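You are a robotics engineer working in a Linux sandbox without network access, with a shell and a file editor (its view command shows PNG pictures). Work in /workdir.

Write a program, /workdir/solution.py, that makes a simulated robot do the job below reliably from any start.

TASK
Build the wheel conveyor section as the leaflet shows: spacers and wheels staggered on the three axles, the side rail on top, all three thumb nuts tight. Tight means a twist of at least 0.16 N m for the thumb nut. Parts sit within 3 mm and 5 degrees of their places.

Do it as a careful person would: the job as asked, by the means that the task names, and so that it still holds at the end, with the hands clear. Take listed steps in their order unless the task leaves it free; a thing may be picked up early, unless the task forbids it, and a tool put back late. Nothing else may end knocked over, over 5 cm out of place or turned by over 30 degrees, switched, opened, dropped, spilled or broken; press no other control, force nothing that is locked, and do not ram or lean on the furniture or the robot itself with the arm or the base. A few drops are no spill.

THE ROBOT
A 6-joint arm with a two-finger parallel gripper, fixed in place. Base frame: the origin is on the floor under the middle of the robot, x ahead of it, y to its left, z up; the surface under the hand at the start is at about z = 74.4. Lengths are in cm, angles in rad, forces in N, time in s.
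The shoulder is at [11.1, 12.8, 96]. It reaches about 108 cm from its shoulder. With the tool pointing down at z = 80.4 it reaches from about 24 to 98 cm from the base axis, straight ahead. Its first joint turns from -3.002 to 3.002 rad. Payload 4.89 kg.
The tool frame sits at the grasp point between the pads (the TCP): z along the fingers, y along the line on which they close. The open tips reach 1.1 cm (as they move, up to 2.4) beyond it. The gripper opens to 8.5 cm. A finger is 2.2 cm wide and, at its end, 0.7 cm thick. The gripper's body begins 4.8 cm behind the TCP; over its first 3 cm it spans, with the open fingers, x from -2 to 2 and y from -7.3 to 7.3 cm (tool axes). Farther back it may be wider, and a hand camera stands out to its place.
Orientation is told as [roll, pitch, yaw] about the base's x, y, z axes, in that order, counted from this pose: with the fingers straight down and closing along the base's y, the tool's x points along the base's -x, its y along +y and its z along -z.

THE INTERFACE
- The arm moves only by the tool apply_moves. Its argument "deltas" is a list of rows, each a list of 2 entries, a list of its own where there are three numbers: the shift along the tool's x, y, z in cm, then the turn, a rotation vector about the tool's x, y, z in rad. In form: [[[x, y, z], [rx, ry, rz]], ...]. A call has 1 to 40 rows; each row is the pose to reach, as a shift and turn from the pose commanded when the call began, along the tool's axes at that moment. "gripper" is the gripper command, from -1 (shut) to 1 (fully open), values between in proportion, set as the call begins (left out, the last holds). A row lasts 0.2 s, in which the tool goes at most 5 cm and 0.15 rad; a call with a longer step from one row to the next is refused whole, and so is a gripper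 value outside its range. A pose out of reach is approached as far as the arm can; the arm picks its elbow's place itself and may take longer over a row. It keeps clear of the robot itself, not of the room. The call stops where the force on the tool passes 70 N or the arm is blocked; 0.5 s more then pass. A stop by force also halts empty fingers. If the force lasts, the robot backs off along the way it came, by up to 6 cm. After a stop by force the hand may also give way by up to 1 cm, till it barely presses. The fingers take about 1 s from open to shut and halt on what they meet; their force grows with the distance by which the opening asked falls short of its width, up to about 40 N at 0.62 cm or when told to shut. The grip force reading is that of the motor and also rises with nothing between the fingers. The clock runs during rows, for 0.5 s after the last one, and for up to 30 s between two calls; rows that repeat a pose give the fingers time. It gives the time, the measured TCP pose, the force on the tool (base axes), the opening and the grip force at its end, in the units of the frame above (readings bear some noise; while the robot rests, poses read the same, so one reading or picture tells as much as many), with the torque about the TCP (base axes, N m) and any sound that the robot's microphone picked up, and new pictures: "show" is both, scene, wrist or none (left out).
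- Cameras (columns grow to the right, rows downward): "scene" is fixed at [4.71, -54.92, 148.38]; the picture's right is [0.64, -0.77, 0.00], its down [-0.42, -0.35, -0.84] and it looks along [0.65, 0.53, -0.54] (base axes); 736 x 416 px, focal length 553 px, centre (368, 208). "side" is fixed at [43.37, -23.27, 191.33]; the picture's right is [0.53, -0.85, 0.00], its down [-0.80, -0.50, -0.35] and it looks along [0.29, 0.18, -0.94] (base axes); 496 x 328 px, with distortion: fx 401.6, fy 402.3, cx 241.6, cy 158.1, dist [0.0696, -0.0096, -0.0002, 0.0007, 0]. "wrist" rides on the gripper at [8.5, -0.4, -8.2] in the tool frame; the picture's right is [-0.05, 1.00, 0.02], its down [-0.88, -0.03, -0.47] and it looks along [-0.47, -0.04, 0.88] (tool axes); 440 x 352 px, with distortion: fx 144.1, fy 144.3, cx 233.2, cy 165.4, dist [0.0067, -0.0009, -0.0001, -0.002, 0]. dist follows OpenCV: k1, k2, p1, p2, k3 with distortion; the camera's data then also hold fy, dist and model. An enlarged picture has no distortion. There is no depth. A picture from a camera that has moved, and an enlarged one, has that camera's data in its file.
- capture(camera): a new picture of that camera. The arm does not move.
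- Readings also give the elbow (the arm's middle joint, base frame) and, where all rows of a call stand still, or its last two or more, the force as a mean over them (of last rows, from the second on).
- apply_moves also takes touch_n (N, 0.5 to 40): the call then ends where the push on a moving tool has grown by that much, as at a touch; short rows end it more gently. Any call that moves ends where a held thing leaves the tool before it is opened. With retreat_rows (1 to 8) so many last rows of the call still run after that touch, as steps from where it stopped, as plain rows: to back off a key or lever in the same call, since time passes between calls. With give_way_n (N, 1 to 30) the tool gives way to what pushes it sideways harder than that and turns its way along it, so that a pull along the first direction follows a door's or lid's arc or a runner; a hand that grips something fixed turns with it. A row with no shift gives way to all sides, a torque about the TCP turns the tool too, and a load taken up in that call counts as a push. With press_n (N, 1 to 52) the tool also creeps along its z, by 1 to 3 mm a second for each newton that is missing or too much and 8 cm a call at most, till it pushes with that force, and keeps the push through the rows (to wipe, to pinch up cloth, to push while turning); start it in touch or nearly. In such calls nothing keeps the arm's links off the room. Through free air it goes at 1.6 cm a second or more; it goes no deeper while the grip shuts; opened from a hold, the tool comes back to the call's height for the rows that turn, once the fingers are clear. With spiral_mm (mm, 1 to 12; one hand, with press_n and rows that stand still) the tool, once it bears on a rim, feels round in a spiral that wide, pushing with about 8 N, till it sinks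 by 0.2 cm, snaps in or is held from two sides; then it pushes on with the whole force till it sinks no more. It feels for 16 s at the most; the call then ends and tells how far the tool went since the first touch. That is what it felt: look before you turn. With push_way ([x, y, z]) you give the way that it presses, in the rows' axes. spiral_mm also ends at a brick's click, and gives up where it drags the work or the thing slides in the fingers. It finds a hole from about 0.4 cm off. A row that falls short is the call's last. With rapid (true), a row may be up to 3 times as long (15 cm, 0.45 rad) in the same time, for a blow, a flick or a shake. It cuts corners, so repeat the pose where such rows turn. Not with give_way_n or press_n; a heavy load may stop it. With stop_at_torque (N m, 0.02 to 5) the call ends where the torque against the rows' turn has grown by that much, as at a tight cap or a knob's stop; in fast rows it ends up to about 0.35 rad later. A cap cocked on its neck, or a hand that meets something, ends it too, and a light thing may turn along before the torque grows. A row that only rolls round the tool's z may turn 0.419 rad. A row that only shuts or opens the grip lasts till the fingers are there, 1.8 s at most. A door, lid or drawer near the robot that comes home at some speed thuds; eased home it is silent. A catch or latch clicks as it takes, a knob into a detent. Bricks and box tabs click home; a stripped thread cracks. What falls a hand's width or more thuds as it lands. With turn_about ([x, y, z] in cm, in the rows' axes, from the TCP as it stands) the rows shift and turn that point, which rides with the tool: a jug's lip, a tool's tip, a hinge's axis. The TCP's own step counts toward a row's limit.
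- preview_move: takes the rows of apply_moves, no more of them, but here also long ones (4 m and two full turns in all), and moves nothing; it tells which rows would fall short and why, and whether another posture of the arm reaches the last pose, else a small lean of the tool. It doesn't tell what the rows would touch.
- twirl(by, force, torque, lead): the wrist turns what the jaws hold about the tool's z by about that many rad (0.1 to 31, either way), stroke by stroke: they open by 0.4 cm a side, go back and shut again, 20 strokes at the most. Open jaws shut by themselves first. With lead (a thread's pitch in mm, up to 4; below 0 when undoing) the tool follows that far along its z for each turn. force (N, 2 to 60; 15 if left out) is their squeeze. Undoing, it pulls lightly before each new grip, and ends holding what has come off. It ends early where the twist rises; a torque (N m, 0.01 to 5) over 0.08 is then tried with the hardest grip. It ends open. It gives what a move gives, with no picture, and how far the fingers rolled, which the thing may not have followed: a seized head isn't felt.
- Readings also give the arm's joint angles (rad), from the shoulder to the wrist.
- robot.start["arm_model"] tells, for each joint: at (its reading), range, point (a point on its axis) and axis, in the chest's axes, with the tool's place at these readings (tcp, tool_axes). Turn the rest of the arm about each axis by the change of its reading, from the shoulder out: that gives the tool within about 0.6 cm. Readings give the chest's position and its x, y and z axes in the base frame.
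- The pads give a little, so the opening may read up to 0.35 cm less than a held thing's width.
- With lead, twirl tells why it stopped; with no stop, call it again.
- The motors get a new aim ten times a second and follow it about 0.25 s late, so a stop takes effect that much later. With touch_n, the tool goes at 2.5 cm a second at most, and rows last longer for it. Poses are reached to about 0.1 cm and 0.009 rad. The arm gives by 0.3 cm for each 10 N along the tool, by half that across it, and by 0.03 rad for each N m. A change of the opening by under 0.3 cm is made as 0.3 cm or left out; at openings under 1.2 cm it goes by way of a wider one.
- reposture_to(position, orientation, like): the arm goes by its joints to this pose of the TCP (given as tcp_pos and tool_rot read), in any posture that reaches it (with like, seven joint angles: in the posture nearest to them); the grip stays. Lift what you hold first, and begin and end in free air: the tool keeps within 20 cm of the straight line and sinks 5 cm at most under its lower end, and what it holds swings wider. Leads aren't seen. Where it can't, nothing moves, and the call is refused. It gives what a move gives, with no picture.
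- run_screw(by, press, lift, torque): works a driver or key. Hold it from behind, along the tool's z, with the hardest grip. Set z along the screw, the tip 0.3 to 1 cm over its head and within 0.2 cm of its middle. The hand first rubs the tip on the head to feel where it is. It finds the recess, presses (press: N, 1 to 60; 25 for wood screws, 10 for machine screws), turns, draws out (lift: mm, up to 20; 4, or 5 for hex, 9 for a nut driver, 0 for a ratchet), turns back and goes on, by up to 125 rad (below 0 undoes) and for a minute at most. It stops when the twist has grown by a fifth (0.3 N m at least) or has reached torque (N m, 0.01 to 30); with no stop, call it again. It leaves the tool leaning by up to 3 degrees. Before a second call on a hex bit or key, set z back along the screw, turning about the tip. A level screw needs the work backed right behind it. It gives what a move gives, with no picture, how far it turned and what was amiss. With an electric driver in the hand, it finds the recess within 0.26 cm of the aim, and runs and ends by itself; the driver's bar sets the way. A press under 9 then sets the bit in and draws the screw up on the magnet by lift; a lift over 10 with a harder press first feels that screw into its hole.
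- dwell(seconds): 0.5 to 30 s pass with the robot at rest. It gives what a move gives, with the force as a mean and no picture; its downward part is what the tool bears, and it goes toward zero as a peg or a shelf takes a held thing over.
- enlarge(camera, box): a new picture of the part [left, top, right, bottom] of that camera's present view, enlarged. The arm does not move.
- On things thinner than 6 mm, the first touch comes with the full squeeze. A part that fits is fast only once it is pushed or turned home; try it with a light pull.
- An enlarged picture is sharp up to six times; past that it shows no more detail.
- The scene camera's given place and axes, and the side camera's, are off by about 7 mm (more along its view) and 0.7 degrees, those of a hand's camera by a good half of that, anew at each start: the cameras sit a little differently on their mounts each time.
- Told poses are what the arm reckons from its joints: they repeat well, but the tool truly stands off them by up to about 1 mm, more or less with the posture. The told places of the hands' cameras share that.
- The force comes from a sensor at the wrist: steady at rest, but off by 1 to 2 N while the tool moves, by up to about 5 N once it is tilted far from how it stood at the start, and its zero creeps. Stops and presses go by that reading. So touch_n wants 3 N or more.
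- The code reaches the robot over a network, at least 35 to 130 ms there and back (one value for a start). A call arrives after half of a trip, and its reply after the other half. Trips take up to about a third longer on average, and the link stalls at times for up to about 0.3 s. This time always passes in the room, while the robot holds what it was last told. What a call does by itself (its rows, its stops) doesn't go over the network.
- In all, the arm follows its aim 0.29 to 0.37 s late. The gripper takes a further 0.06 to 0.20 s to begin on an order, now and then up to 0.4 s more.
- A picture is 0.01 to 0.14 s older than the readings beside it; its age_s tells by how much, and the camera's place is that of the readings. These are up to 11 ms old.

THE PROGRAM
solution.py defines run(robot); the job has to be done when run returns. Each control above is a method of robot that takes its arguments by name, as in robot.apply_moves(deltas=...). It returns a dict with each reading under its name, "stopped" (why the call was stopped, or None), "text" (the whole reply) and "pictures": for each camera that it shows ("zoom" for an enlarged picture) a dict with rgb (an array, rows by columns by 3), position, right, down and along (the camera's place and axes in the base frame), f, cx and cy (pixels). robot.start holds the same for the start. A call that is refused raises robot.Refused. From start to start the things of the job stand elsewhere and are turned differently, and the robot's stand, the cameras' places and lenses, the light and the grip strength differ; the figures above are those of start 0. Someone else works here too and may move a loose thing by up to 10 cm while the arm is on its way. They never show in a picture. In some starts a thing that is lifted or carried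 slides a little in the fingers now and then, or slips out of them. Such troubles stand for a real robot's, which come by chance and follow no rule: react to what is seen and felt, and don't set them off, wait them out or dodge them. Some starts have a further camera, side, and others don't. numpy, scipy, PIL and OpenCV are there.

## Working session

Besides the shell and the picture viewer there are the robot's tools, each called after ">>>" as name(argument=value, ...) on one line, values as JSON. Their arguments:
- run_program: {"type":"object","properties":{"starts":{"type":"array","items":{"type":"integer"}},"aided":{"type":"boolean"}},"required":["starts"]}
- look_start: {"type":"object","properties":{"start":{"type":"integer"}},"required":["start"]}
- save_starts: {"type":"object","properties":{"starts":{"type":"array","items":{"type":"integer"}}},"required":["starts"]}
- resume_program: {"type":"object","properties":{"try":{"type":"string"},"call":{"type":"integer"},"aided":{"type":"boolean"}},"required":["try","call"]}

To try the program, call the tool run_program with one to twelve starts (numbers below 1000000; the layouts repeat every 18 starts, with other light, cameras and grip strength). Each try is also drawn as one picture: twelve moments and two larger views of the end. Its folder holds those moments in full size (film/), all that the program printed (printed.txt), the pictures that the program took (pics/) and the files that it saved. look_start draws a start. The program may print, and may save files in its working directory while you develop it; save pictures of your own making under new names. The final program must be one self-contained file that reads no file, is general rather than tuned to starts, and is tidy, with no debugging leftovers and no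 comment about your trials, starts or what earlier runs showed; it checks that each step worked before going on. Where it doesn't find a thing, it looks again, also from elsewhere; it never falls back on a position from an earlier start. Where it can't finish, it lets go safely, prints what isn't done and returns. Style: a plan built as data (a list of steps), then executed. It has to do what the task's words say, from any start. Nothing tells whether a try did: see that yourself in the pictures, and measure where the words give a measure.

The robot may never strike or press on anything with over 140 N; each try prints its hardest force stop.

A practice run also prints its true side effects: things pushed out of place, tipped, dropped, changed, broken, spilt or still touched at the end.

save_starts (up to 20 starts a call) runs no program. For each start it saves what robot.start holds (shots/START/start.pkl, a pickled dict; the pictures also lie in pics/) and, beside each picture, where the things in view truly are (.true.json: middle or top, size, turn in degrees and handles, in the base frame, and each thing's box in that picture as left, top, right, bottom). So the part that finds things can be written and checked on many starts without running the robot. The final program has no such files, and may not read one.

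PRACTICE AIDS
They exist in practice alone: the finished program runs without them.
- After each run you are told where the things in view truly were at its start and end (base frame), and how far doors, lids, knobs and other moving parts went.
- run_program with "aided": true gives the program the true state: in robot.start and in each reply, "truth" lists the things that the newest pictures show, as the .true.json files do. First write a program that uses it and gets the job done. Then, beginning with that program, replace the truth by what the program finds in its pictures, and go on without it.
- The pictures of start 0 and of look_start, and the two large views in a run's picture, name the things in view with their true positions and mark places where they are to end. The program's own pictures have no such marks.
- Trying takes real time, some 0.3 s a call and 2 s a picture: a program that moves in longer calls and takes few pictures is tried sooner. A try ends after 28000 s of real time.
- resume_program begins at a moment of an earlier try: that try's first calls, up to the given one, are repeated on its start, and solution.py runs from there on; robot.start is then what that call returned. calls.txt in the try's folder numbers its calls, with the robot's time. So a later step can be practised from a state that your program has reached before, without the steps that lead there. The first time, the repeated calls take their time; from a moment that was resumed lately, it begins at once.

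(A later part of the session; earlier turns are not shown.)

>>> run_program(starts=[20,22,26,28,29,30,31,32,33,34,35])

```text
start 20: the program ran to its end; ended at 1411 s after 568 calls; force stops 0; side effects: none; picture: runs/016_start20/film.png
truly, at the start (base frame, cm): short spacer middle [3.2, 69.9, 75.0], turned -90.0 degrees; skate wheel middle [50.0, 64.1, 75.1], turned -129.0 degrees; long spacer middle [64.4, 51.1, 76.2], turned -149.0 degrees; skate wheel middle [79.3, 25.8, 75.1], turned 146.0 degrees; long spacer middle [35.9, 44.0, 76.2], turned 172.0 degrees; long spacer middle [66.9, 24.7, 76.2], turned -92.0 degrees; skate wheel middle [70.9, 48.8, 75.1], turned 87.0 degrees; long spacer middle [59.0, 59.0, 76.2], turned -36.0 degrees; skate wheel middle [0.7, 78.7, 75.1], turned 39.0 degrees; short spacer middle [64.4, 54.6, 75.0], turned 155.0 degrees; short spacer middle [53.1, 69.2, 75.0], turned -26.0 degrees; skate wheel middle [22.6, 68.0, 75.1], turned 46.0 degrees; long spacer middle [53.2, 35.5, 76.2], turned 151.0 degrees; skate wheel middle [41.5, 82.3, 75.1], turned -129.0 degrees; long spacer middle [58.8, 51.7, 76.2], turned -170.0 degrees; side rail middle [23.3, 82.5, 74.9], turned 162.0 degrees
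truly, at the end (base frame, cm): short spacer middle [47.6, 52.1, 88.8], turned -92.0 degrees; skate wheel middle [53.5, 47.3, 79.5], turned 96.0 degrees; long spacer middle [47.6, 52.1, 84.6], turned -156.0 degrees; skate wheel middle [47.6, 52.1, 87.3], turned 147.0 degrees; long spacer middle [53.5, 47.3, 87.6], turned 166.0 degrees; long spacer middle [41.6, 56.9, 87.6], turned -94.0 degrees; skate wheel middle [47.6, 52.1, 81.9], turned 117.0 degrees; long spacer middle [41.6, 57.0, 82.2], turned -46.0 degrees; skate wheel middle [41.6, 56.9, 84.9], turned 35.0 degrees; short spacer middle [53.5, 47.3, 78.0], turned 114.0 degrees; short spacer middle [41.6, 57.0, 78.0], turned -3.0 degrees; skate wheel middle [41.7, 57.0, 79.5], turned 48.0 degrees; long spacer middle [53.6, 47.3, 82.2], turned 165.0 degrees; skate wheel middle [53.6, 47.3, 84.9], turned -129.0 degrees; long spacer middle [47.5, 52.1, 79.2], turned 166.0 degrees; side rail middle [47.6, 52.1, 90.1], turned -39.0 degrees
The conveyor section is built and its thumb nuts are tight.

start 22: the program ran to its end; ended at 1675 s after 721 calls; force stops 0; side effects: none; picture: runs/016_start22/film.png
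truly, at the start (base frame, cm): short spacer middle [39.0, 6.3, 74.3], turned 48.0 degrees; skate wheel middle [39.2, -17.3, 74.4], turned -173.0 degrees; long spacer middle [48.7, -25.3, 75.5], turned 108.0 degrees; skate wheel middle [48.1, 17.3, 74.4], turned 59.0 degrees; long spacer middle [44.6, 4.4, 75.5], turned -159.0 degrees; long spacer middle [66.4, -19.8, 75.5], turned 25.0 degrees; skate wheel middle [53.5, -20.3, 74.4], turned -42.0 degrees; long spacer middle [69.3, 0.4, 75.5], turned 62.0 degrees; skate wheel middle [58.1, -24.6, 74.4], turned 74.0 degrees; short spacer middle [48.8, 29.7, 74.3], turned 163.0 degrees; short spacer middle [30.1, 10.7, 74.3], turned 37.0 degrees; skate wheel middle [60.7, -47.4, 74.4], turned -92.0 degrees; long spacer middle [49.8, 3.8, 75.5], turned -132.0 degrees; skate wheel middle [70.6, 34.5, 74.4], turned 5.0 degrees; long spacer middle [52.8, -35.7, 75.5], turned 95.0 degrees; side rail middle [62.3, 36.3, 74.2], turned -94.0 degrees
truly, at the end (base frame, cm): short spacer middle [56.0, 11.4, 77.3], turned 53.0 degrees; skate wheel middle [56.0, 3.9, 86.4], turned -171.0 degrees; long spacer middle [56.1, -3.5, 86.7], turned 113.0 degrees; skate wheel middle [56.1, -3.5, 78.7], turned 58.0 degrees; long spacer middle [56.1, -3.5, 81.4], turned -151.0 degrees; long spacer middle [56.1, 11.5, 81.4], turned 4.0 degrees; skate wheel middle [56.1, 4.0, 81.1], turned -139.0 degrees; long spacer middle [56.1, 4.0, 83.7], turned 14.0 degrees; skate wheel middle [56.1, 11.4, 78.7], turned 81.0 degrees; short spacer middle [56.1, -3.5, 77.3], turned 155.0 degrees; short spacer middle [56.1, 3.9, 87.8], turned 31.0 degrees; skate wheel middle [56.0, 11.5, 84.0], turned -92.0 degrees; long spacer middle [56.0, 3.9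, 78.4], turned -107.0 degrees; skate wheel middle [56.2, -3.5, 84.0], turned 7.0 degrees; long spacer middle [56.0, 11.4, 86.7], turned 98.0 degrees; side rail middle [56.1, 3.9, 89.1], turned -90.0 degrees
The conveyor section is built and its thumb nuts are tight.

start 26: the program ran to its end; ended at 1558 s after 631 calls; force stops 0; side effects: none; picture: runs/016_start26/film.png
truly, at the start (base frame, cm): short spacer middle [62.6, 67.7, 74.9], turned 160.0 degrees; skate wheel middle [5.2, 76.2, 75.0], turned -48.0 degrees; long spacer middle [46.9, 69.5, 76.2], turned 158.0 degrees; skate wheel middle [-42.0, 60.3, 75.0], turned 86.0 degrees; long spacer middle [31.4, 64.2, 76.2], turned 16.0 degrees; long spacer middle [23.2, 39.8, 76.2], turned -133.0 degrees; skate wheel middle [-19.9, 51.9, 75.0], turned 120.0 degrees; long spacer middle [47.8, 44.0, 76.2], turned 88.0 degrees; skate wheel middle [60.1, 42.8, 75.0], turned 74.0 degrees; short spacer middle [12.1, 68.5, 74.9], turned 100.0 degrees; short spacer middle [55.5, 57.0, 74.9], turned -143.0 degrees; skate wheel middle [22.7, 73.9, 75.0], turned -160.0 degrees; long spacer middle [33.2, 74.3, 76.2], turned -116.0 degrees; skate wheel middle [40.6, 67.5, 75.0], turned 180.0 degrees; long spacer middle [36.0, 59.1, 76.2], turned -98.0 degrees; side rail middle [-22.3, 69.4, 74.8], turned -6.0 degrees
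truly, at the end (base frame, cm): short spacer middle [12.4, 59.7, 89.8], turned 163.0 degrees; skate wheel middle [12.3, 59.7, 82.4], turned -45.0 degrees; long spacer middle [20.6, 60.4, 88.5], turned 158.0 degrees; skate wheel middle [4.2, 59.0, 85.6], turned 68.0 degrees; long spacer middle [12.3, 59.7, 79.5], turned 45.0 degrees; long spacer middle [4.2, 59.0, 82.7], turned -142.0 degrees; skate wheel middle [20.6, 60.3, 85.6], turned 115.0 degrees; long spacer middle [4.2, 58.9, 88.5], turned 87.0 degrees; skate wheel middle [12.4, 59.7, 88.2], turned 44.0 degrees; short spacer middle [20.6, 60.3, 78.2], turned 80.0 degrees; short spacer middle [4.2, 59.0, 78.2], turned -130.0 degrees; skate wheel middle [20.6, 60.4, 79.8], turned -161.0 degrees; long spacer middle [12.4, 59.6, 85.3], turned -105.0 degrees; skate wheel middle [4.2, 59.1, 79.8], turned -130.0 degrees; long spacer middle [20.6, 60.3, 82.7], turned -155.0 degrees; side rail middle [12.3, 59.7, 91.2], turned 5.0 degrees
The conveyor section is built and its thumb nuts are tight.

start 28: the program ran to its end; ended at 1435 s after 653 calls; force stops 0; side effects: none; picture: runs/016_start28/film.png
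truly, at the start (base frame, cm): short spacer middle [29.5, 55.0, 74.8], turned 22.0 degrees; skate wheel middle [42.0, 6.5, 74.9], turned 142.0 degrees; long spacer middle [66.3, 10.4, 76.0], turned 55.0 degrees; skate wheel middle [73.5, 59.0, 74.9], turned 13.0 degrees; long spacer middle [58.1, -13.1, 76.0], turned 53.0 degrees; long spacer middle [65.2, 3.4, 76.0], turned 67.0 degrees; skate wheel middle [57.3, 4.7, 74.9], turned -44.0 degrees; long spacer middle [67.6, 24.3, 76.0], turned -82.0 degrees; skate wheel middle [72.7, 7.8, 74.9], turned -140.0 degrees; short spacer middle [59.5, -1.4, 74.8], turned 88.0 degrees; short spacer middle [45.7, 28.9, 74.8], turned -130.0 degrees; skate wheel middle [64.5, 38.1, 74.9], turned -68.0 degrees; long spacer middle [64.1, -8.0, 76.0], turned 162.0 degrees; skate wheel middle [47.9, 77.8, 74.9], turned 53.0 degrees; long spacer middle [71.1, 33.3, 76.0], turned -131.0 degrees; side rail middle [61.9, 60.0, 74.7], turned -92.0 degrees
truly, at the end (base frame, cm): short spacer middle [55.6, 27.5, 88.0], turned 25.0 degrees; skate wheel middle [55.8, 20.2, 84.3], turned 137.0 degrees; long spacer middle [55.6, 27.5, 78.8], turned 19.0 degrees; skate wheel middle [55.5, 27.4, 86.6], turned 17.0 degrees; long spacer middle [55.3, 34.8, 86.9], turned 67.0 degrees; long spacer middle [55.3, 34.8, 81.7], turned 74.0 degrees; skate wheel middle [55.5, 27.5, 81.4], turned 1.0 degrees; long spacer middle [55.7, 20.2, 81.7], turned -79.0 degrees; skate wheel middle [55.3, 34.8, 79.1], turned -138.0 degrees; short spacer middle [55.4, 34.7, 77.7], turned 22.0 degrees; short spacer middle [55.8, 20.2, 77.7], turned -125.0 degrees; skate wheel middle [55.8, 20.2, 79.1], turned -52.0 degrees; long spacer middle [55.8, 20.2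, 86.9], turned 159.0 degrees; skate wheel middle [55.3, 34.7, 84.3], turned 52.0 degrees; long spacer middle [55.6, 27.5, 84.0], turned -131.0 degrees; side rail middle [55.5, 27.4, 89.3], turned -88.0 degrees
The conveyor section is built and its thumb nuts are tight.

start 29: the program ran to its end; ended at 1497 s after 647 calls; force stops 0; side effects: none; picture: runs/016_start29/film.png
truly, at the start (base frame, cm): short spacer middle [38.9, -43.8, 73.9], turned -53.0 degrees; skate wheel middle [42.3, -77.7, 74.0], turned 159.0 degrees; long spacer middle [27.9, -74.0, 75.1], turned 153.0 degrees; skate wheel middle [36.7, -39.0, 74.0], turned -128.0 degrees; long spacer middle [16.3, -56.1, 75.1], turned 114.0 degrees; long spacer middle [53.5, -71.2, 75.1], turned -122.0 degrees; skate wheel middle [21.8, -87.7, 74.0], turned -60.0 degrees; long spacer middle [0.0, -65.5, 75.1], turned -115.0 degrees; skate wheel middle [53.5, -65.0, 74.0], turned 22.0 degrees; short spacer middle [41.4, -72.2, 73.9], turned -47.0 degrees; short spacer middle [9.6, -67.5, 73.9], turned -154.0 degrees; skate wheel middle [74.3, -14.9, 74.0], turned -162.0 degrees; long spacer middle [37.8, -54.8, 75.1], turned -5.0 degrees; skate wheel middle [58.8, -36.8, 74.0], turned -76.0 degrees; long spacer middle [10.9, -71.6, 75.1], turned 71.0 degrees; side rail middle [64.6, -51.2, 73.8], turned -118.0 degrees
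truly, at the end (base frame, cm): short spacer middle [50.4, -50.8, 77.0], turned -31.0 degrees; skate wheel middle [50.4, -50.9, 78.6], turned 155.0 degrees; long spacer middle [39.4, -62.4, 81.4], turned 97.0 degrees; skate wheel middle [39.4, -62.5, 84.3], turned -128.0 degrees; long spacer middle [50.4, -50.9, 81.4], turned 116.0 degrees; long spacer middle [45.0, -56.6, 84.0], turned -113.0 degrees; skate wheel middle [44.9, -56.7, 86.8], turned -88.0 degrees; long spacer middle [50.4, -50.8, 87.1], turned -109.0 degrees; skate wheel middle [39.4, -62.5, 78.6], turned 84.0 degrees; short spacer middle [39.4, -62.5, 77.0], turned -14.0 degrees; short spacer middle [44.9, -56.7, 88.4], turned -156.0 degrees; skate wheel middle [50.4, -50.8, 84.3], turned -164.0 degrees; long spacer middle [44.9, -56.7, 78.3], turned -18.0 degrees; skate wheel middle [44.9, -56.6, 81.1], turned -25.0 degrees; long spacer middle [39.4, -62.5, 87.1], turned 69.0 degrees; side rail middle [45.0, -56.7, 89.7], turned 47.0 degrees
The conveyor section is built and its thumb nuts are tight.

start 30: the program ran to its end; ended at 1346 s after 642 calls; force stops 0; side effects: none; picture: runs/016_start30/film.png
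truly, at the start (base frame, cm): short spacer middle [73.5, 40.9, 75.1], turned -78.0 degrees; skate wheel middle [55.5, 48.9, 75.2], turned 112.0 degrees; long spacer middle [48.9, 56.0, 76.2], turned -104.0 degrees; skate wheel middle [41.1, 61.3, 75.2], turned 147.0 degrees; long spacer middle [49.9, 48.0, 76.2], turned 177.0 degrees; long spacer middle [58.2, 12.5, 76.2], turned 9.0 degrees; skate wheel middle [56.6, 7.9, 75.2], turned -41.0 degrees; long spacer middle [67.1, 56.0, 76.2], turned -40.0 degrees; skate wheel middle [31.6, 41.1, 75.2], turned 25.0 degrees; short spacer middle [54.6, 20.1, 75.1], turned 59.0 degrees; short spacer middle [79.1, 15.8, 75.1], turned 85.0 degrees; skate wheel middle [7.3, 60.6, 75.2], turned 51.0 degrees; long spacer middle [68.1, 0.4, 76.2], turned -143.0 degrees; skate wheel middle [66.5, 25.0, 75.2], turned -22.0 degrees; long spacer middle [71.6, 9.5, 76.2], turned 45.0 degrees; side rail middle [25.9, 73.2, 75.0], turned -87.0 degrees
truly, at the end (base frame, cm): short spacer middle [40.2, 47.9, 77.9], turned -101.0 degrees; skate wheel middle [51.4, 39.1, 79.3], turned 156.0 degrees; long spacer middle [51.4, 39.1, 81.8], turned -71.0 degrees; skate wheel middle [40.3, 47.9, 79.3], turned 147.0 degrees; long spacer middle [45.8, 43.5, 79.0], turned -150.0 degrees; long spacer middle [40.2, 47.9, 81.8], turned -11.0 degrees; skate wheel middle [45.8, 43.5, 86.6], turned -41.0 degrees; long spacer middle [45.9, 43.5, 84.1], turned -48.0 degrees; skate wheel middle [45.9, 43.5, 81.5], turned 25.0 degrees; short spacer middle [51.4, 39.1, 77.9], turned 54.0 degrees; short spacer middle [45.8, 43.5, 88.0], turned 83.0 degrees; skate wheel middle [40.2, 47.9, 84.3], turned -1.0 degrees; long spacer middle [40.2, 47.9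, 86.9], turned -145.0 degrees; skate wheel middle [51.4, 39.1, 84.3], turned -23.0 degrees; long spacer middle [51.4, 39.1, 86.9], turned 42.0 degrees; side rail middle [45.8, 43.6, 89.2], turned -38.0 degrees
The conveyor section is built and its thumb nuts are tight.

start 31: the program ran to its end; ended at 1498 s after 685 calls; force stops 0; side effects: none; picture: runs/016_start31/film.png
truly, at the start (base frame, cm): short spacer middle [62.3, 59.5, 75.4], turned 82.0 degrees; skate wheel middle [18.7, 74.2, 75.5], turned -136.0 degrees; long spacer middle [52.2, 30.2, 76.7], turned -70.0 degrees; skate wheel middle [47.8, 38.1, 75.5], turned -137.0 degrees; long spacer middle [76.2, 48.7, 76.7], turned 75.0 degrees; long spacer middle [66.7, 42.5, 76.7], turned 101.0 degrees; skate wheel middle [30.8, 78.6, 75.5], turned -121.0 degrees; long spacer middle [73.5, 7.8, 76.7], turned -34.0 degrees; skate wheel middle [57.9, 63.1, 75.5], turned 41.0 degrees; short spacer middle [70.6, 42.6, 75.4], turned -110.0 degrees; short spacer middle [88.1, 32.3, 75.4], turned -43.0 degrees; skate wheel middle [34.6, 43.2, 75.5], turned -155.0 degrees; long spacer middle [70.7, 37.5, 76.7], turned 64.0 degrees; skate wheel middle [40.0, 26.2, 75.5], turned -48.0 degrees; long spacer middle [68.2, 14.4, 76.7], turned -60.0 degrees; side rail middle [44.0, 75.7, 75.3], turned 142.0 degrees
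truly, at the end (base frame, cm): short spacer middle [45.6, 56.0, 78.6], turned -170.0 degrees; skate wheel middle [45.6, 55.9, 86.0], turned -130.0 degrees; long spacer middle [56.1, 43.5, 83.1], turned -79.0 degrees; skate wheel middle [56.1, 43.4, 80.2], turned -164.0 degrees; long spacer middle [45.5, 55.9, 83.1], turned 61.0 degrees; long spacer middle [50.8, 49.7, 79.9], turned 143.0 degrees; skate wheel middle [50.9, 49.7, 88.6], turned -122.0 degrees; long spacer middle [45.6, 55.9, 88.9], turned -27.0 degrees; skate wheel middle [50.9, 49.7, 82.8], turned -5.0 degrees; short spacer middle [56.1, 43.4, 78.6], turned -134.0 degrees; short spacer middle [50.9, 49.7, 90.2], turned -41.0 degrees; skate wheel middle [45.6, 55.9, 80.2], turned -151.0 degrees; long spacer middle [50.8, 49.7, 85.7], turned 59.0 degrees; skate wheel middle [56.2, 43.5, 86.0], turned -48.0 degrees; long spacer middle [56.1, 43.5, 88.9], turned -63.0 degrees; side rail middle [50.8, 49.7, 91.6], turned -50.0 degrees
The conveyor section is built and its thumb nuts are tight.

start 32: the program ran to its end; ended at 1672 s after 708 calls; force stops 0; side effects: none; picture: runs/016_start32/film.png
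truly, at the start (base frame, cm): short spacer middle [51.5, 7.7, 75.2], turned -104.0 degrees; skate wheel middle [38.9, 21.4, 75.3], turned 116.0 degrees; long spacer middle [46.6, 27.1, 76.4], turned 124.0 degrees; skate wheel middle [53.5, 18.0, 75.3], turned 5.0 degrees; long spacer middle [44.1, 6.6, 76.4], turned 173.0 degrees; long spacer middle [78.2, -2.0, 76.4], turned 50.0 degrees; skate wheel middle [22.9, 59.3, 75.3], turned 143.0 degrees; long spacer middle [75.4, 37.8, 76.4], turned 14.0 degrees; skate wheel middle [20.0, 48.3, 75.3], turned -113.0 degrees; short spacer middle [68.9, 28.4, 75.2], turned 147.0 degrees; short spacer middle [59.0, 5.0, 75.2], turned 112.0 degrees; skate wheel middle [17.6, 65.1, 75.3], turned -6.0 degrees; long spacer middle [82.9, 29.8, 76.4], turned -11.0 degrees; skate wheel middle [49.1, -8.2, 75.3], turned 99.0 degrees; long spacer middle [72.3, 20.4, 76.4], turned -101.0 degrees; side rail middle [37.4, 62.9, 75.1], turned -19.0 degrees
truly, at the end (base frame, cm): short spacer middle [44.1, 40.0, 78.4], turned -124.0 degrees; skate wheel middle [49.5, 34.0, 78.5], turned 119.0 degrees; long spacer middle [56.2, 39.6, 75.3], turned 109.0 degrees; skate wheel middle [55.0, 28.0, 80.0], turned -3.0 degrees; long spacer middle [44.0, 39.9, 82.8], turned 168.0 degrees; long spacer middle [44.0, 40.0, 88.6], turned 53.0 degrees; skate wheel middle [55.0, 28.1, 85.7], turned 95.0 degrees; long spacer middle [49.5, 33.9, 81.3], turned 53.0 degrees; skate wheel middle [44.1, 39.9, 80.0], turned -116.0 degrees; short spacer middle [55.0, 28.0, 78.4], turned 177.0 degrees; short spacer middle [49.6, 34.0, 85.8], turned 109.0 degrees; skate wheel middle [49.5, 33.9, 84.2], turned -36.0 degrees; long spacer middle [55.0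, 28.0, 88.6], turned -13.0 degrees; skate wheel middle [44.0, 39.9, 85.7], turned 98.0 degrees; long spacer middle [55.0, 28.0, 82.8], turned -111.0 degrees; side rail middle [49.5, 33.9, 91.2], turned 133.0 degrees
The conveyor section is built and its thumb nuts are tight.

start 33: the program ran to its end; ended at 1361 s after 558 calls; force stops 0; side effects: none; picture: runs/016_start33/film.png
truly, at the start (base frame, cm): short spacer middle [68.2, 44.8, 74.5], turned 64.0 degrees; skate wheel middle [55.6, 59.8, 74.6], turned -36.0 degrees; long spacer middle [16.3, 53.1, 75.8], turned -98.0 degrees; skate wheel middle [32.2, 23.3, 74.6], turned 20.0 degrees; long spacer middle [35.6, 40.2, 75.8], turned 69.0 degrees; long spacer middle [72.6, 29.6, 75.8], turned 171.0 degrees; skate wheel middle [11.1, 62.3, 74.6], turned 171.0 degrees; long spacer middle [65.1, 52.1, 75.8], turned 29.0 degrees; skate wheel middle [43.0, 68.9, 74.6], turned -101.0 degrees; short spacer middle [31.4, 35.5, 74.5], turned 1.0 degrees; short spacer middle [44.3, 58.7, 74.5], turned 80.0 degrees; skate wheel middle [31.4, 73.6, 74.6], turned -95.0 degrees; long spacer middle [59.9, 37.7, 75.8], turned 40.0 degrees; skate wheel middle [-2.3, 86.8, 74.6], turned -70.0 degrees; long spacer middle [48.8, 7.7, 75.8], turned -110.0 degrees; side rail middle [18.5, 90.5, 74.4], turned 95.0 degrees
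truly, at the end (base frame, cm): short spacer middle [37.0, 57.1, 88.9], turned 66.0 degrees; skate wheel middle [30.9, 62.1, 79.2], turned -35.0 degrees; long spacer middle [43.1, 52.0, 82.0], turned -89.0 degrees; skate wheel middle [37.0, 57.1, 87.4], turned 20.0 degrees; long spacer middle [36.9, 57.0, 78.9], turned 73.0 degrees; long spacer middle [43.1, 51.9, 87.7], turned 166.0 degrees; skate wheel middle [43.1, 51.9, 84.9], turned 172.0 degrees; long spacer middle [30.9, 62.2, 82.0], turned 24.0 degrees; skate wheel middle [37.0, 57.0, 81.7], turned -102.0 degrees; short spacer middle [30.8, 62.2, 77.7], turned 10.0 degrees; short spacer middle [43.1, 52.0, 77.7], turned 73.0 degrees; skate wheel middle [43.1, 52.0, 79.2], turned -95.0 degrees; long spacer middle [37.0, 57.1, 84.6], turned 38.0 degrees; skate wheel middle [30.9, 62.2, 84.9], turned -70.0 degrees; long spacer middle [30.8, 62.2, 87.7], turned -107.0 degrees; side rail middle [36.9, 57.0, 90.3], turned 140.0 degrees
The conveyor section is built and its thumb nuts are tight.

start 34: the program ran to its end; ended at 1419 s after 574 calls; force stops 0; side effects: none; picture: runs/016_start34/film.png
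truly, at the start (base frame, cm): short spacer middle [96.4, -5.9, 74.5], turned 8.0 degrees; skate wheel middle [45.5, 50.3, 74.6], turned 163.0 degrees; long spacer middle [86.2, 14.4, 75.7], turned 19.0 degrees; skate wheel middle [90.9, 11.8, 74.6], turned -76.0 degrees; long spacer middle [88.9, -11.5, 75.7], turned -147.0 degrees; long spacer middle [73.5, -8.1, 75.7], turned -20.0 degrees; skate wheel middle [22.5, 23.4, 74.6], turned -165.0 degrees; long spacer middle [82.7, -4.3, 75.7], turned 45.0 degrees; skate wheel middle [70.1, 32.2, 74.6], turned 48.0 degrees; short spacer middle [98.9, -10.1, 74.5], turned -121.0 degrees; short spacer middle [48.4, 10.1, 74.5], turned 139.0 degrees; skate wheel middle [96.4, -17.8, 74.6], turned 35.0 degrees; long spacer middle [68.0, 4.2, 75.7], turned 70.0 degrees; skate wheel middle [32.0, 40.4, 74.6], turned -26.0 degrees; long spacer middle [95.9, 15.2, 75.7], turned -90.0 degrees; side rail middle [53.4, 42.3, 74.4], turned -140.0 degrees
truly, at the end (base frame, cm): short spacer middle [63.4, 24.7, 77.5], turned -44.0 degrees; skate wheel middle [63.5, 24.7, 79.1], turned 164.0 degrees; long spacer middle [69.2, 19.5, 78.8], turned -65.0 degrees; skate wheel middle [69.2, 19.4, 81.5], turned -77.0 degrees; long spacer middle [63.4, 24.7, 87.4], turned -149.0 degrees; long spacer middle [75.0, 14.2, 87.4], turned -19.0 degrees; skate wheel middle [63.5, 24.7, 84.6], turned -163.0 degrees; long spacer middle [69.2, 19.4, 84.3], turned 44.0 degrees; skate wheel middle [75.1, 14.2, 79.1], turned 15.0 degrees; short spacer middle [69.2, 19.4, 88.6], turned -74.0 degrees; short spacer middle [75.1, 14.2, 77.5], turned 137.0 degrees; skate wheel middle [69.3, 19.5, 87.1], turned 63.0 degrees; long spacer middle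 [75.1, 14.3, 81.8], turned 60.0 degrees; skate wheel middle [75.1, 14.3, 84.6], turned -27.0 degrees; long spacer middle [63.5, 24.7, 81.8], turned -90.0 degrees; side rail middle [69.3, 19.4, 89.9], turned -42.0 degrees
The conveyor section is built and its thumb nuts are tight.

start 35: the program ran to its end; ended at 1582 s after 745 calls; force stops 0; side effects: none; picture: runs/016_start35/film.png
truly, at the start (base frame, cm): short spacer middle [16.0, 61.5, 73.7], turned -144.0 degrees; skate wheel middle [53.2, 62.6, 73.8], turned 13.0 degrees; long spacer middle [43.4, 73.7, 74.9], turned -65.0 degrees; skate wheel middle [29.6, 59.1, 73.8], turned -91.0 degrees; long spacer middle [32.6, 74.2, 74.9], turned -73.0 degrees; long spacer middle [41.7, 59.6, 74.9], turned 105.0 degrees; skate wheel middle [-26.2, 85.8, 73.8], turned -180.0 degrees; long spacer middle [52.2, 53.7, 74.9], turned -53.0 degrees; skate wheel middle [57.8, 43.6, 73.8], turned 79.0 degrees; short spacer middle [-7.7, 93.8, 73.7], turned 127.0 degrees; short spacer middle [-23.2, 60.6, 73.7], turned 92.0 degrees; skate wheel middle [38.9, 69.4, 73.8], turned 95.0 degrees; long spacer middle [46.9, 65.9, 74.9], turned -172.0 degrees; skate wheel middle [-6.5, 64.6, 73.8], turned 23.0 degrees; long spacer middle [66.7, 76.6, 74.9], turned -168.0 degrees; side rail middle [-13.4, 76.0, 73.6], turned 9.0 degrees
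truly, at the end (base frame, cm): short spacer middle [21.4, 70.6, 76.6], turned -155.0 degrees; skate wheel middle [21.4, 70.6, 83.2], turned 13.0 degrees; long spacer middle [21.4, 70.7, 80.6], turned -70.0 degrees; skate wheel middle [14.1, 70.8, 80.3], turned -90.0 degrees; long spacer middle [14.1, 70.9, 77.7], turned -87.0 degrees; long spacer middle [14.1, 70.9, 82.9], turned 124.0 degrees; skate wheel middle [14.1, 70.8, 85.5], turned -179.0 degrees; long spacer middle [21.4, 70.6, 85.8], turned -55.0 degrees; skate wheel middle [6.8, 71.0, 83.2], turned 75.0 degrees; skate wheel middle [6.8, 71.1, 78.0], turned 155.0 degrees; long spacer middle [6.8, 71.0, 80.6], turned -167.0 degrees; skate wheel middle [21.4, 70.7, 78.0], turned 25.0 degrees; long spacer middle [6.7, 71.1, 85.8], turned -139.0 degrees; side rail middle [14.2, 70.9, 88.2], turned 179.0 degrees; thumb nut middle [21.4, 70.7, 89.8], turned 123.0 degrees; thumb nut middle [6.8, 71.0, 89.8], turned 145.0 degrees
The conveyor section is built and its thumb nuts are tight.
```

```bash
cd /workdir && ls && ls runs && wc -l src/* && cat src/g_fitter.py
```

```text
build.py
data
dev
pics
runs
shots
solution.py
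src
start0
006_start18
009_start26
010_start0
012_start18
015_start20
015_start22
015_start26
015_start27
016_start20
016_start22
016_start26
016_start28
016_start29
016_start30
016_start31
016_start32
016_start33
016_start34
016_start35
  237 src/a_shapes.py
  195 src/b_vision.py
  222 src/c_arm.py
  237 src/d_bench.py
  193 src/e_planner.py
  243 src/f_scout.py
  236 src/g_fitter.py
   45 src/h_plan.py
 1608 total
# ---------------------------------------------------------------- assembling

def search_pattern(spacing, reach):
    """Offsets on a triangular grid, the likeliest first; errors are greatest along x."""
    grid = lattice(span(8, 1), span(4, 1)) @ [[spacing, 0, 0], [spacing / 2, spacing * 0.87, 0]]
    odds = norm(grid * [1, 1.8, 0])
    return grid[np.argsort(odds)][1:(odds < reach).sum()]


def between_pads(part):
    """A part given in the tool frame, centred and squared as the closing pads leave it."""
    along = part.axes[:, 0] if part.kind == RAIL else part.axis
    squared = unit(along * ([0, 1, 0] if abs(along[1]) > 0.7 else [1, 0, 1]))
    return part.moved(part.centre * [0, -1, 0], swing(along, squared))


class Fitter(Scout):
    """Takes the parts and puts them on the axles."""

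    def choose(self, kind):
        """The part of this kind that lies nearest to the fixture and can be taken, with its grasp."""
        parts = [part for part in self.bench.loose if part.kind == kind and part.quality > SURE]
        bed = self.bench.bed()
        for part in sorted(parts, key=lambda part: bed.distance(at_height(part.centre, bed.centre[2]))):
            grasp = self.planner.grasp(part)
            if grasp:
                return part, grasp
        raise Mishap(f"no {kind} lies where it can be taken")

    def refit(self, part, margin):
        """A new view of a loose part, and the part as that view shows it."""
        view = self.see(part.centre, norm(part.half) + margin)
        view.hide([other.corners() for other in self.bench.loose if other is not part])
        shifts = lattice(span(0.6, 0.1), span(0.6, 0.1), [0])
        guesses = [part] + scan([part], [view], shifts, blur=0.08)
        return view, best(fit(guess, [view], (0.3, 0.3, 0), (0, 0, 0.1)) for guess in guesses)

    def take(self, part, grasp):
        """Grips and lifts the part, looking at it twice more on the way down."""
        arm, bench = self.arm, self.bench
        self.last_seen = part.centre
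        self.planner.tried.append(grasp)
        arm.grip(grasp.opening)
        self.go(grasp.pos + 7 * UP, grasp.axes)
        first_view, seen = self.refit(part, 4)
        bench.forget(part)
        bench.revise(first_view)
        if seen.quality < 0.5:
            raise Mishap(f"the {part.kind} is no longer where it was")
        bench.note(seen)
        squaring = turn(turn_vector(seen.axes @ part.axes.T) * (part.kind == RAIL or abs(part.axis[2]) < 0.9))
        pos, axes = seen.centre + squaring @ (grasp.pos - part.centre), squaring @ grasp.axes
        if self.planner.room(pos + 0.05 * UP, axes, grasp.opening, without=[seen]) < -0.1:
            raise Mishap(f"something is in the way of the {part.kind}")
        bench.forget(seen)
        if arm.move(pos, axes, step=0.5, touch_n=7):
            raise Mishap(f"the fingers met something over the {part.kind}")
        view, last = self.refit(seen, 0.8)
        if last.quality > SURE and norm(last.centre - seen.centre) > 0.2:
            seen = last
        elif last.quality > SURE:
            seen = fit(last, [first_view, view], [0.1] * 3, (0, 0, 0.05), growth=0.01, reaches=(0.12, 0.06, 0.06))
        arm.grip(0.0)
        if abs(arm.width - grasp.width) > 0.45:
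            arm.grip(grasp.opening)
            raise Mishap(f"the fingers didn't close on the {part.kind}")
        self.held = between_pads(right_way_up(seen, arm.axes).into(*arm.pose))
        if arm.move(arm.within_reach(arm.aim[0] + 2.5 * UP, axes), step=0.5, touch_n=15):
            self.let_go()
            raise Mishap(f"the {part.kind} is caught")

    def check_grip(self):
        """Measures how the part sits in the fingers now."""
        arm = self.arm
        if arm.width < 2 * self.held.half[1] - 0.5:
            raise Mishap(f"the {self.held.kind} has left the fingers")
        part = self.held.out_of(*arm.pose)
        view = arm.look(part.centre + (part.kind == RAIL) * 6 * arm.axes[:, 0], min(norm(part.half) + 1.2, 7))
        spin, reaches = (0, 0.05, 0.03 if part.kind == RAIL else 0), (0.1, 0.05, 0.05)
        plumb = np.c_[np.cross(arm.axes[:, 1], UP), arm.axes[:, 1], UP]
        sunk = scan([part], [view], lattice([0], [0], np.arange(-1.2, 0.2, 0.04)))[0]
        sunk = fit(sunk, [view], (0, 0.1, 0.2), spin, frame=plumb, reaches=reaches)
        tilts = [part.moved(spin=angle * arm.axes[:, 1]) for angle in span(0.3, 0.06)]
        slid = scan(tilts, [view], lattice(span(1.0, 0.08), [0], np.arange(-1.2, 0.5, 0.2)) @ plumb.T, blur=0.06)[0]
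        slid = fit(slid, [view], (0.3, 0.1, 0.3), spin, frame=plumb, reaches=reaches)
        L('   grip q %.2f %.2f' % (sunk.quality, slid.quality), (sunk.centre - part.centre) @ arm.axes, (slid.centre - part.centre) @ arm.axes)  #D
        sideways = norm((slid.centre - sunk.centre)[:2])
        part = slid if slid.quality + 0.4 * sideways > sunk.quality + 0.1 else sunk
        if part.quality < 0.4:
            raise Mishap(f"the {part.kind} doesn't sit square in the fingers")
        self.held = part.into(*arm.pose)

    def feel_down(self, over, depth):
        """Lowers the held part from the tool place `over`, trying places nearby where it catches."""
        arm = self.arm
        axes = arm.aim[1]
        sideways = turn((heading(axes[:, 1]) - np.pi / 2) * UP)
        deepest, places = -np.inf, []
        while arm.move(over - depth * UP, step=0.25, touch_n=5):
            sunk = (over - arm.pos)[2]
            if sunk > depth - 0.1:
                break
            if sunk > deepest + 0.3:
                pattern = search_pattern(0.18, 0.6) if sunk < THREAD_LENGTH / 2 else search_pattern(0.07, 0.3)
                deepest, places = sunk, list(over + pattern @ sideways.T)
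            elif places:
                lifted = over - (sunk - 0.3) * UP
                over = places.pop(0)
                arm.follow([(lifted, axes)] * 2 + [(at_height(over, lifted[2]), axes)])
            else:
                raise Mishap(f"the {self.held.kind} didn't go onto the axle")
        return over

    def thread(self, axle):
        """Takes the held part down the axle as far as the hand can go."""
        arm, planner = self.arm, self.planner
        tip = self.bench.axles[axle].top
        axes = planner.delivery(self.held, axle)
        self.go(tip - axes @ self.held.bottom + 2 * UP, axes)
        self.check_grip()
        axes = planner.righted(self.held, axes)
        over = tip - axes @ self.held.bottom
        arm.trim(over + 0.6 * UP, axes)
        over = self.feel_down(over, planner.entry(self.held))
        if self.held.kind != NUT:
            arm.move(over - planner.stroke(self.held, axes, axle) * UP, step=0.5, touch_n=10)

    def let_go(self):
        self.held, self.last_seen, width = None, self.arm.pos, self.arm.width
        self.arm.grip(width + 1.1)

    def set_aside(self):
        """Puts the held part down on the table, so that it can be taken afresh."""
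        pos, axes = self.planner.resting_place(self.held)
        self.go(pos + 3 * UP, axes)
        self.arm.move(pos - UP, step=0.2, touch_n=4)
        self.let_go()

    def on_axle(self, kind, axle):
        """The part that is on this axle over those already mounted, or None."""
        arm, bench = self.arm, self.bench
        seat = bench.place_of(kind, axle)
        tip = bench.axles[axle].top
        arm.move(arm.within_reach(at_height(arm.aim[0], max(arm.aim[0][2], tip[2] + 6)), arm.aim[1]), step=2.0)
        for yaw in bench.facing + np.array([0, 0.6, -0.6]):
            self.hover(tip + tool_axes(yaw) @ [3, 0, -6], yaw)
            for rise in (1.2 if kind == NUT else 0.2, (tip - seat.bottom)[2] + 0.2):
                view = arm.look(seat.centre + rise / 2 * UP, min(rise / 3 + norm(seat.half) + 0.7, 10))
                view.hide([other.corners() for other in bench.mounted])
                guess = scan([seat], [view], lattice([0], [0], np.arange(-0.2, rise, 0.05)))[0]
                part = fit(guess, [view], (0.05, 0.05, 0.1), reaches=(0.1, 0.06, 0.06))
                if part.quality > (0.5 if rise < 0.5 else SURE):
                    return part
        return None

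    def mount(self, kind, axle):
        """Puts a part on the axle and checks that it is there."""
        arm, bench = self.arm, self.bench
        seat = bench.place_of(kind, axle)
        self.take(*self.choose(kind))
        if slant(self.held) > STEEPEST_LEAN + 0.1:
            raise Mishap(f"the {kind} has to be put down and taken another way")
        threaded = kind != NUT
        try:
            self.thread(axle)
        except Mishap:
            threaded = False
            if arm.width > 0.5 or norm((arm.pos - seat.centre)[:2]) > 3:
                raise
        self.let_go()
        part = self.on_axle(kind, axle) or (seat if threaded else None)
        if part is None:
            raise Mishap(f"the {kind} is not on the axle")
        if kind == NUT:
            bench.nuts[axle] = part
        elif norm(part.centre - seat.centre) < 0.5:
            bench.add_mounted(kind, axle)
        else:
            bench.note(part)
            raise Mishap(f"the {kind} hangs on the axle")
        self.wanted[kind] -= 1

    def twist_home(self):
        """Turns the nut between the fingers till the wrist reads the full twist. Returns whether it did."""
        arm = self.arm
        opening, slack = arm.width, arm.moment[2]
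        arm.grip(0.0)
        for _ in range(50):
            pos, axes = arm.aim
            arm.move(pos, axes @ turn([0, 0, 0.02]), step=1.0, rest=1)
            twist = arm.moment[2] - slack
            L('   twist %.2f' % twist)  #D
            if twist >= NUT_TORQUE or arm.strain(*arm.aim) > 0.9:
                break
        arm.grip(opening)
        return twist >= NUT_TORQUE

    def tighten(self, axle):
        """Runs the nut down till it is tight and is seen to sit on the rail."""
        arm, bench = self.arm, self.bench
        if axle not in bench.nuts:
            self.mount(NUT, axle)
        seat = bench.place_of(NUT, axle)
        for _ in range(7):
            nut = seat.moved((bench.nuts[axle].centre - seat.centre) * UP)
            grasp = self.planner.grasp_at(nut, tool_axes(bench.facing), 2 * nut.half[0], 1.0, raised=0.3)
            arm.grip(grasp.opening)
            self.go(grasp.pos + 4 * UP, grasp.axes)
            arm.move(grasp.pos, step=0.5, touch_n=7)
            tight = arm.twirl(by=31, force=20, torque=0.25, lead=THREAD_LEAD_MM) and self.twist_home()
            nut = self.on_axle(NUT, axle)
            if nut is None:
                del bench.nuts[axle]
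                self.wanted[NUT] += 1
                raise Mishap("the thumb nut has left the axle")
            bench.nuts[axle] = nut
            if tight and norm(nut.centre - seat.centre) < 0.3:
                return
        raise Mishap("the thumb nut doesn't run down")

    def free_hand(self):
        """Puts down what is still held and brings the hand up into free air."""
        if self.held and self.arm.width > 0.5:
            self.set_aside()
        elif self.held:
            self.let_go()
        self.arm.move(self.planner.above(*self.arm.aim))

    def recover(self):
        self.free_hand()
        if self.last_seen is not None:
            self.take_stock()

    def withdraw(self):
        self.free_hand()
        self.hover(self.bench.point(0, 20, LOOKOUT_HEIGHT), self.bench.facing)
```

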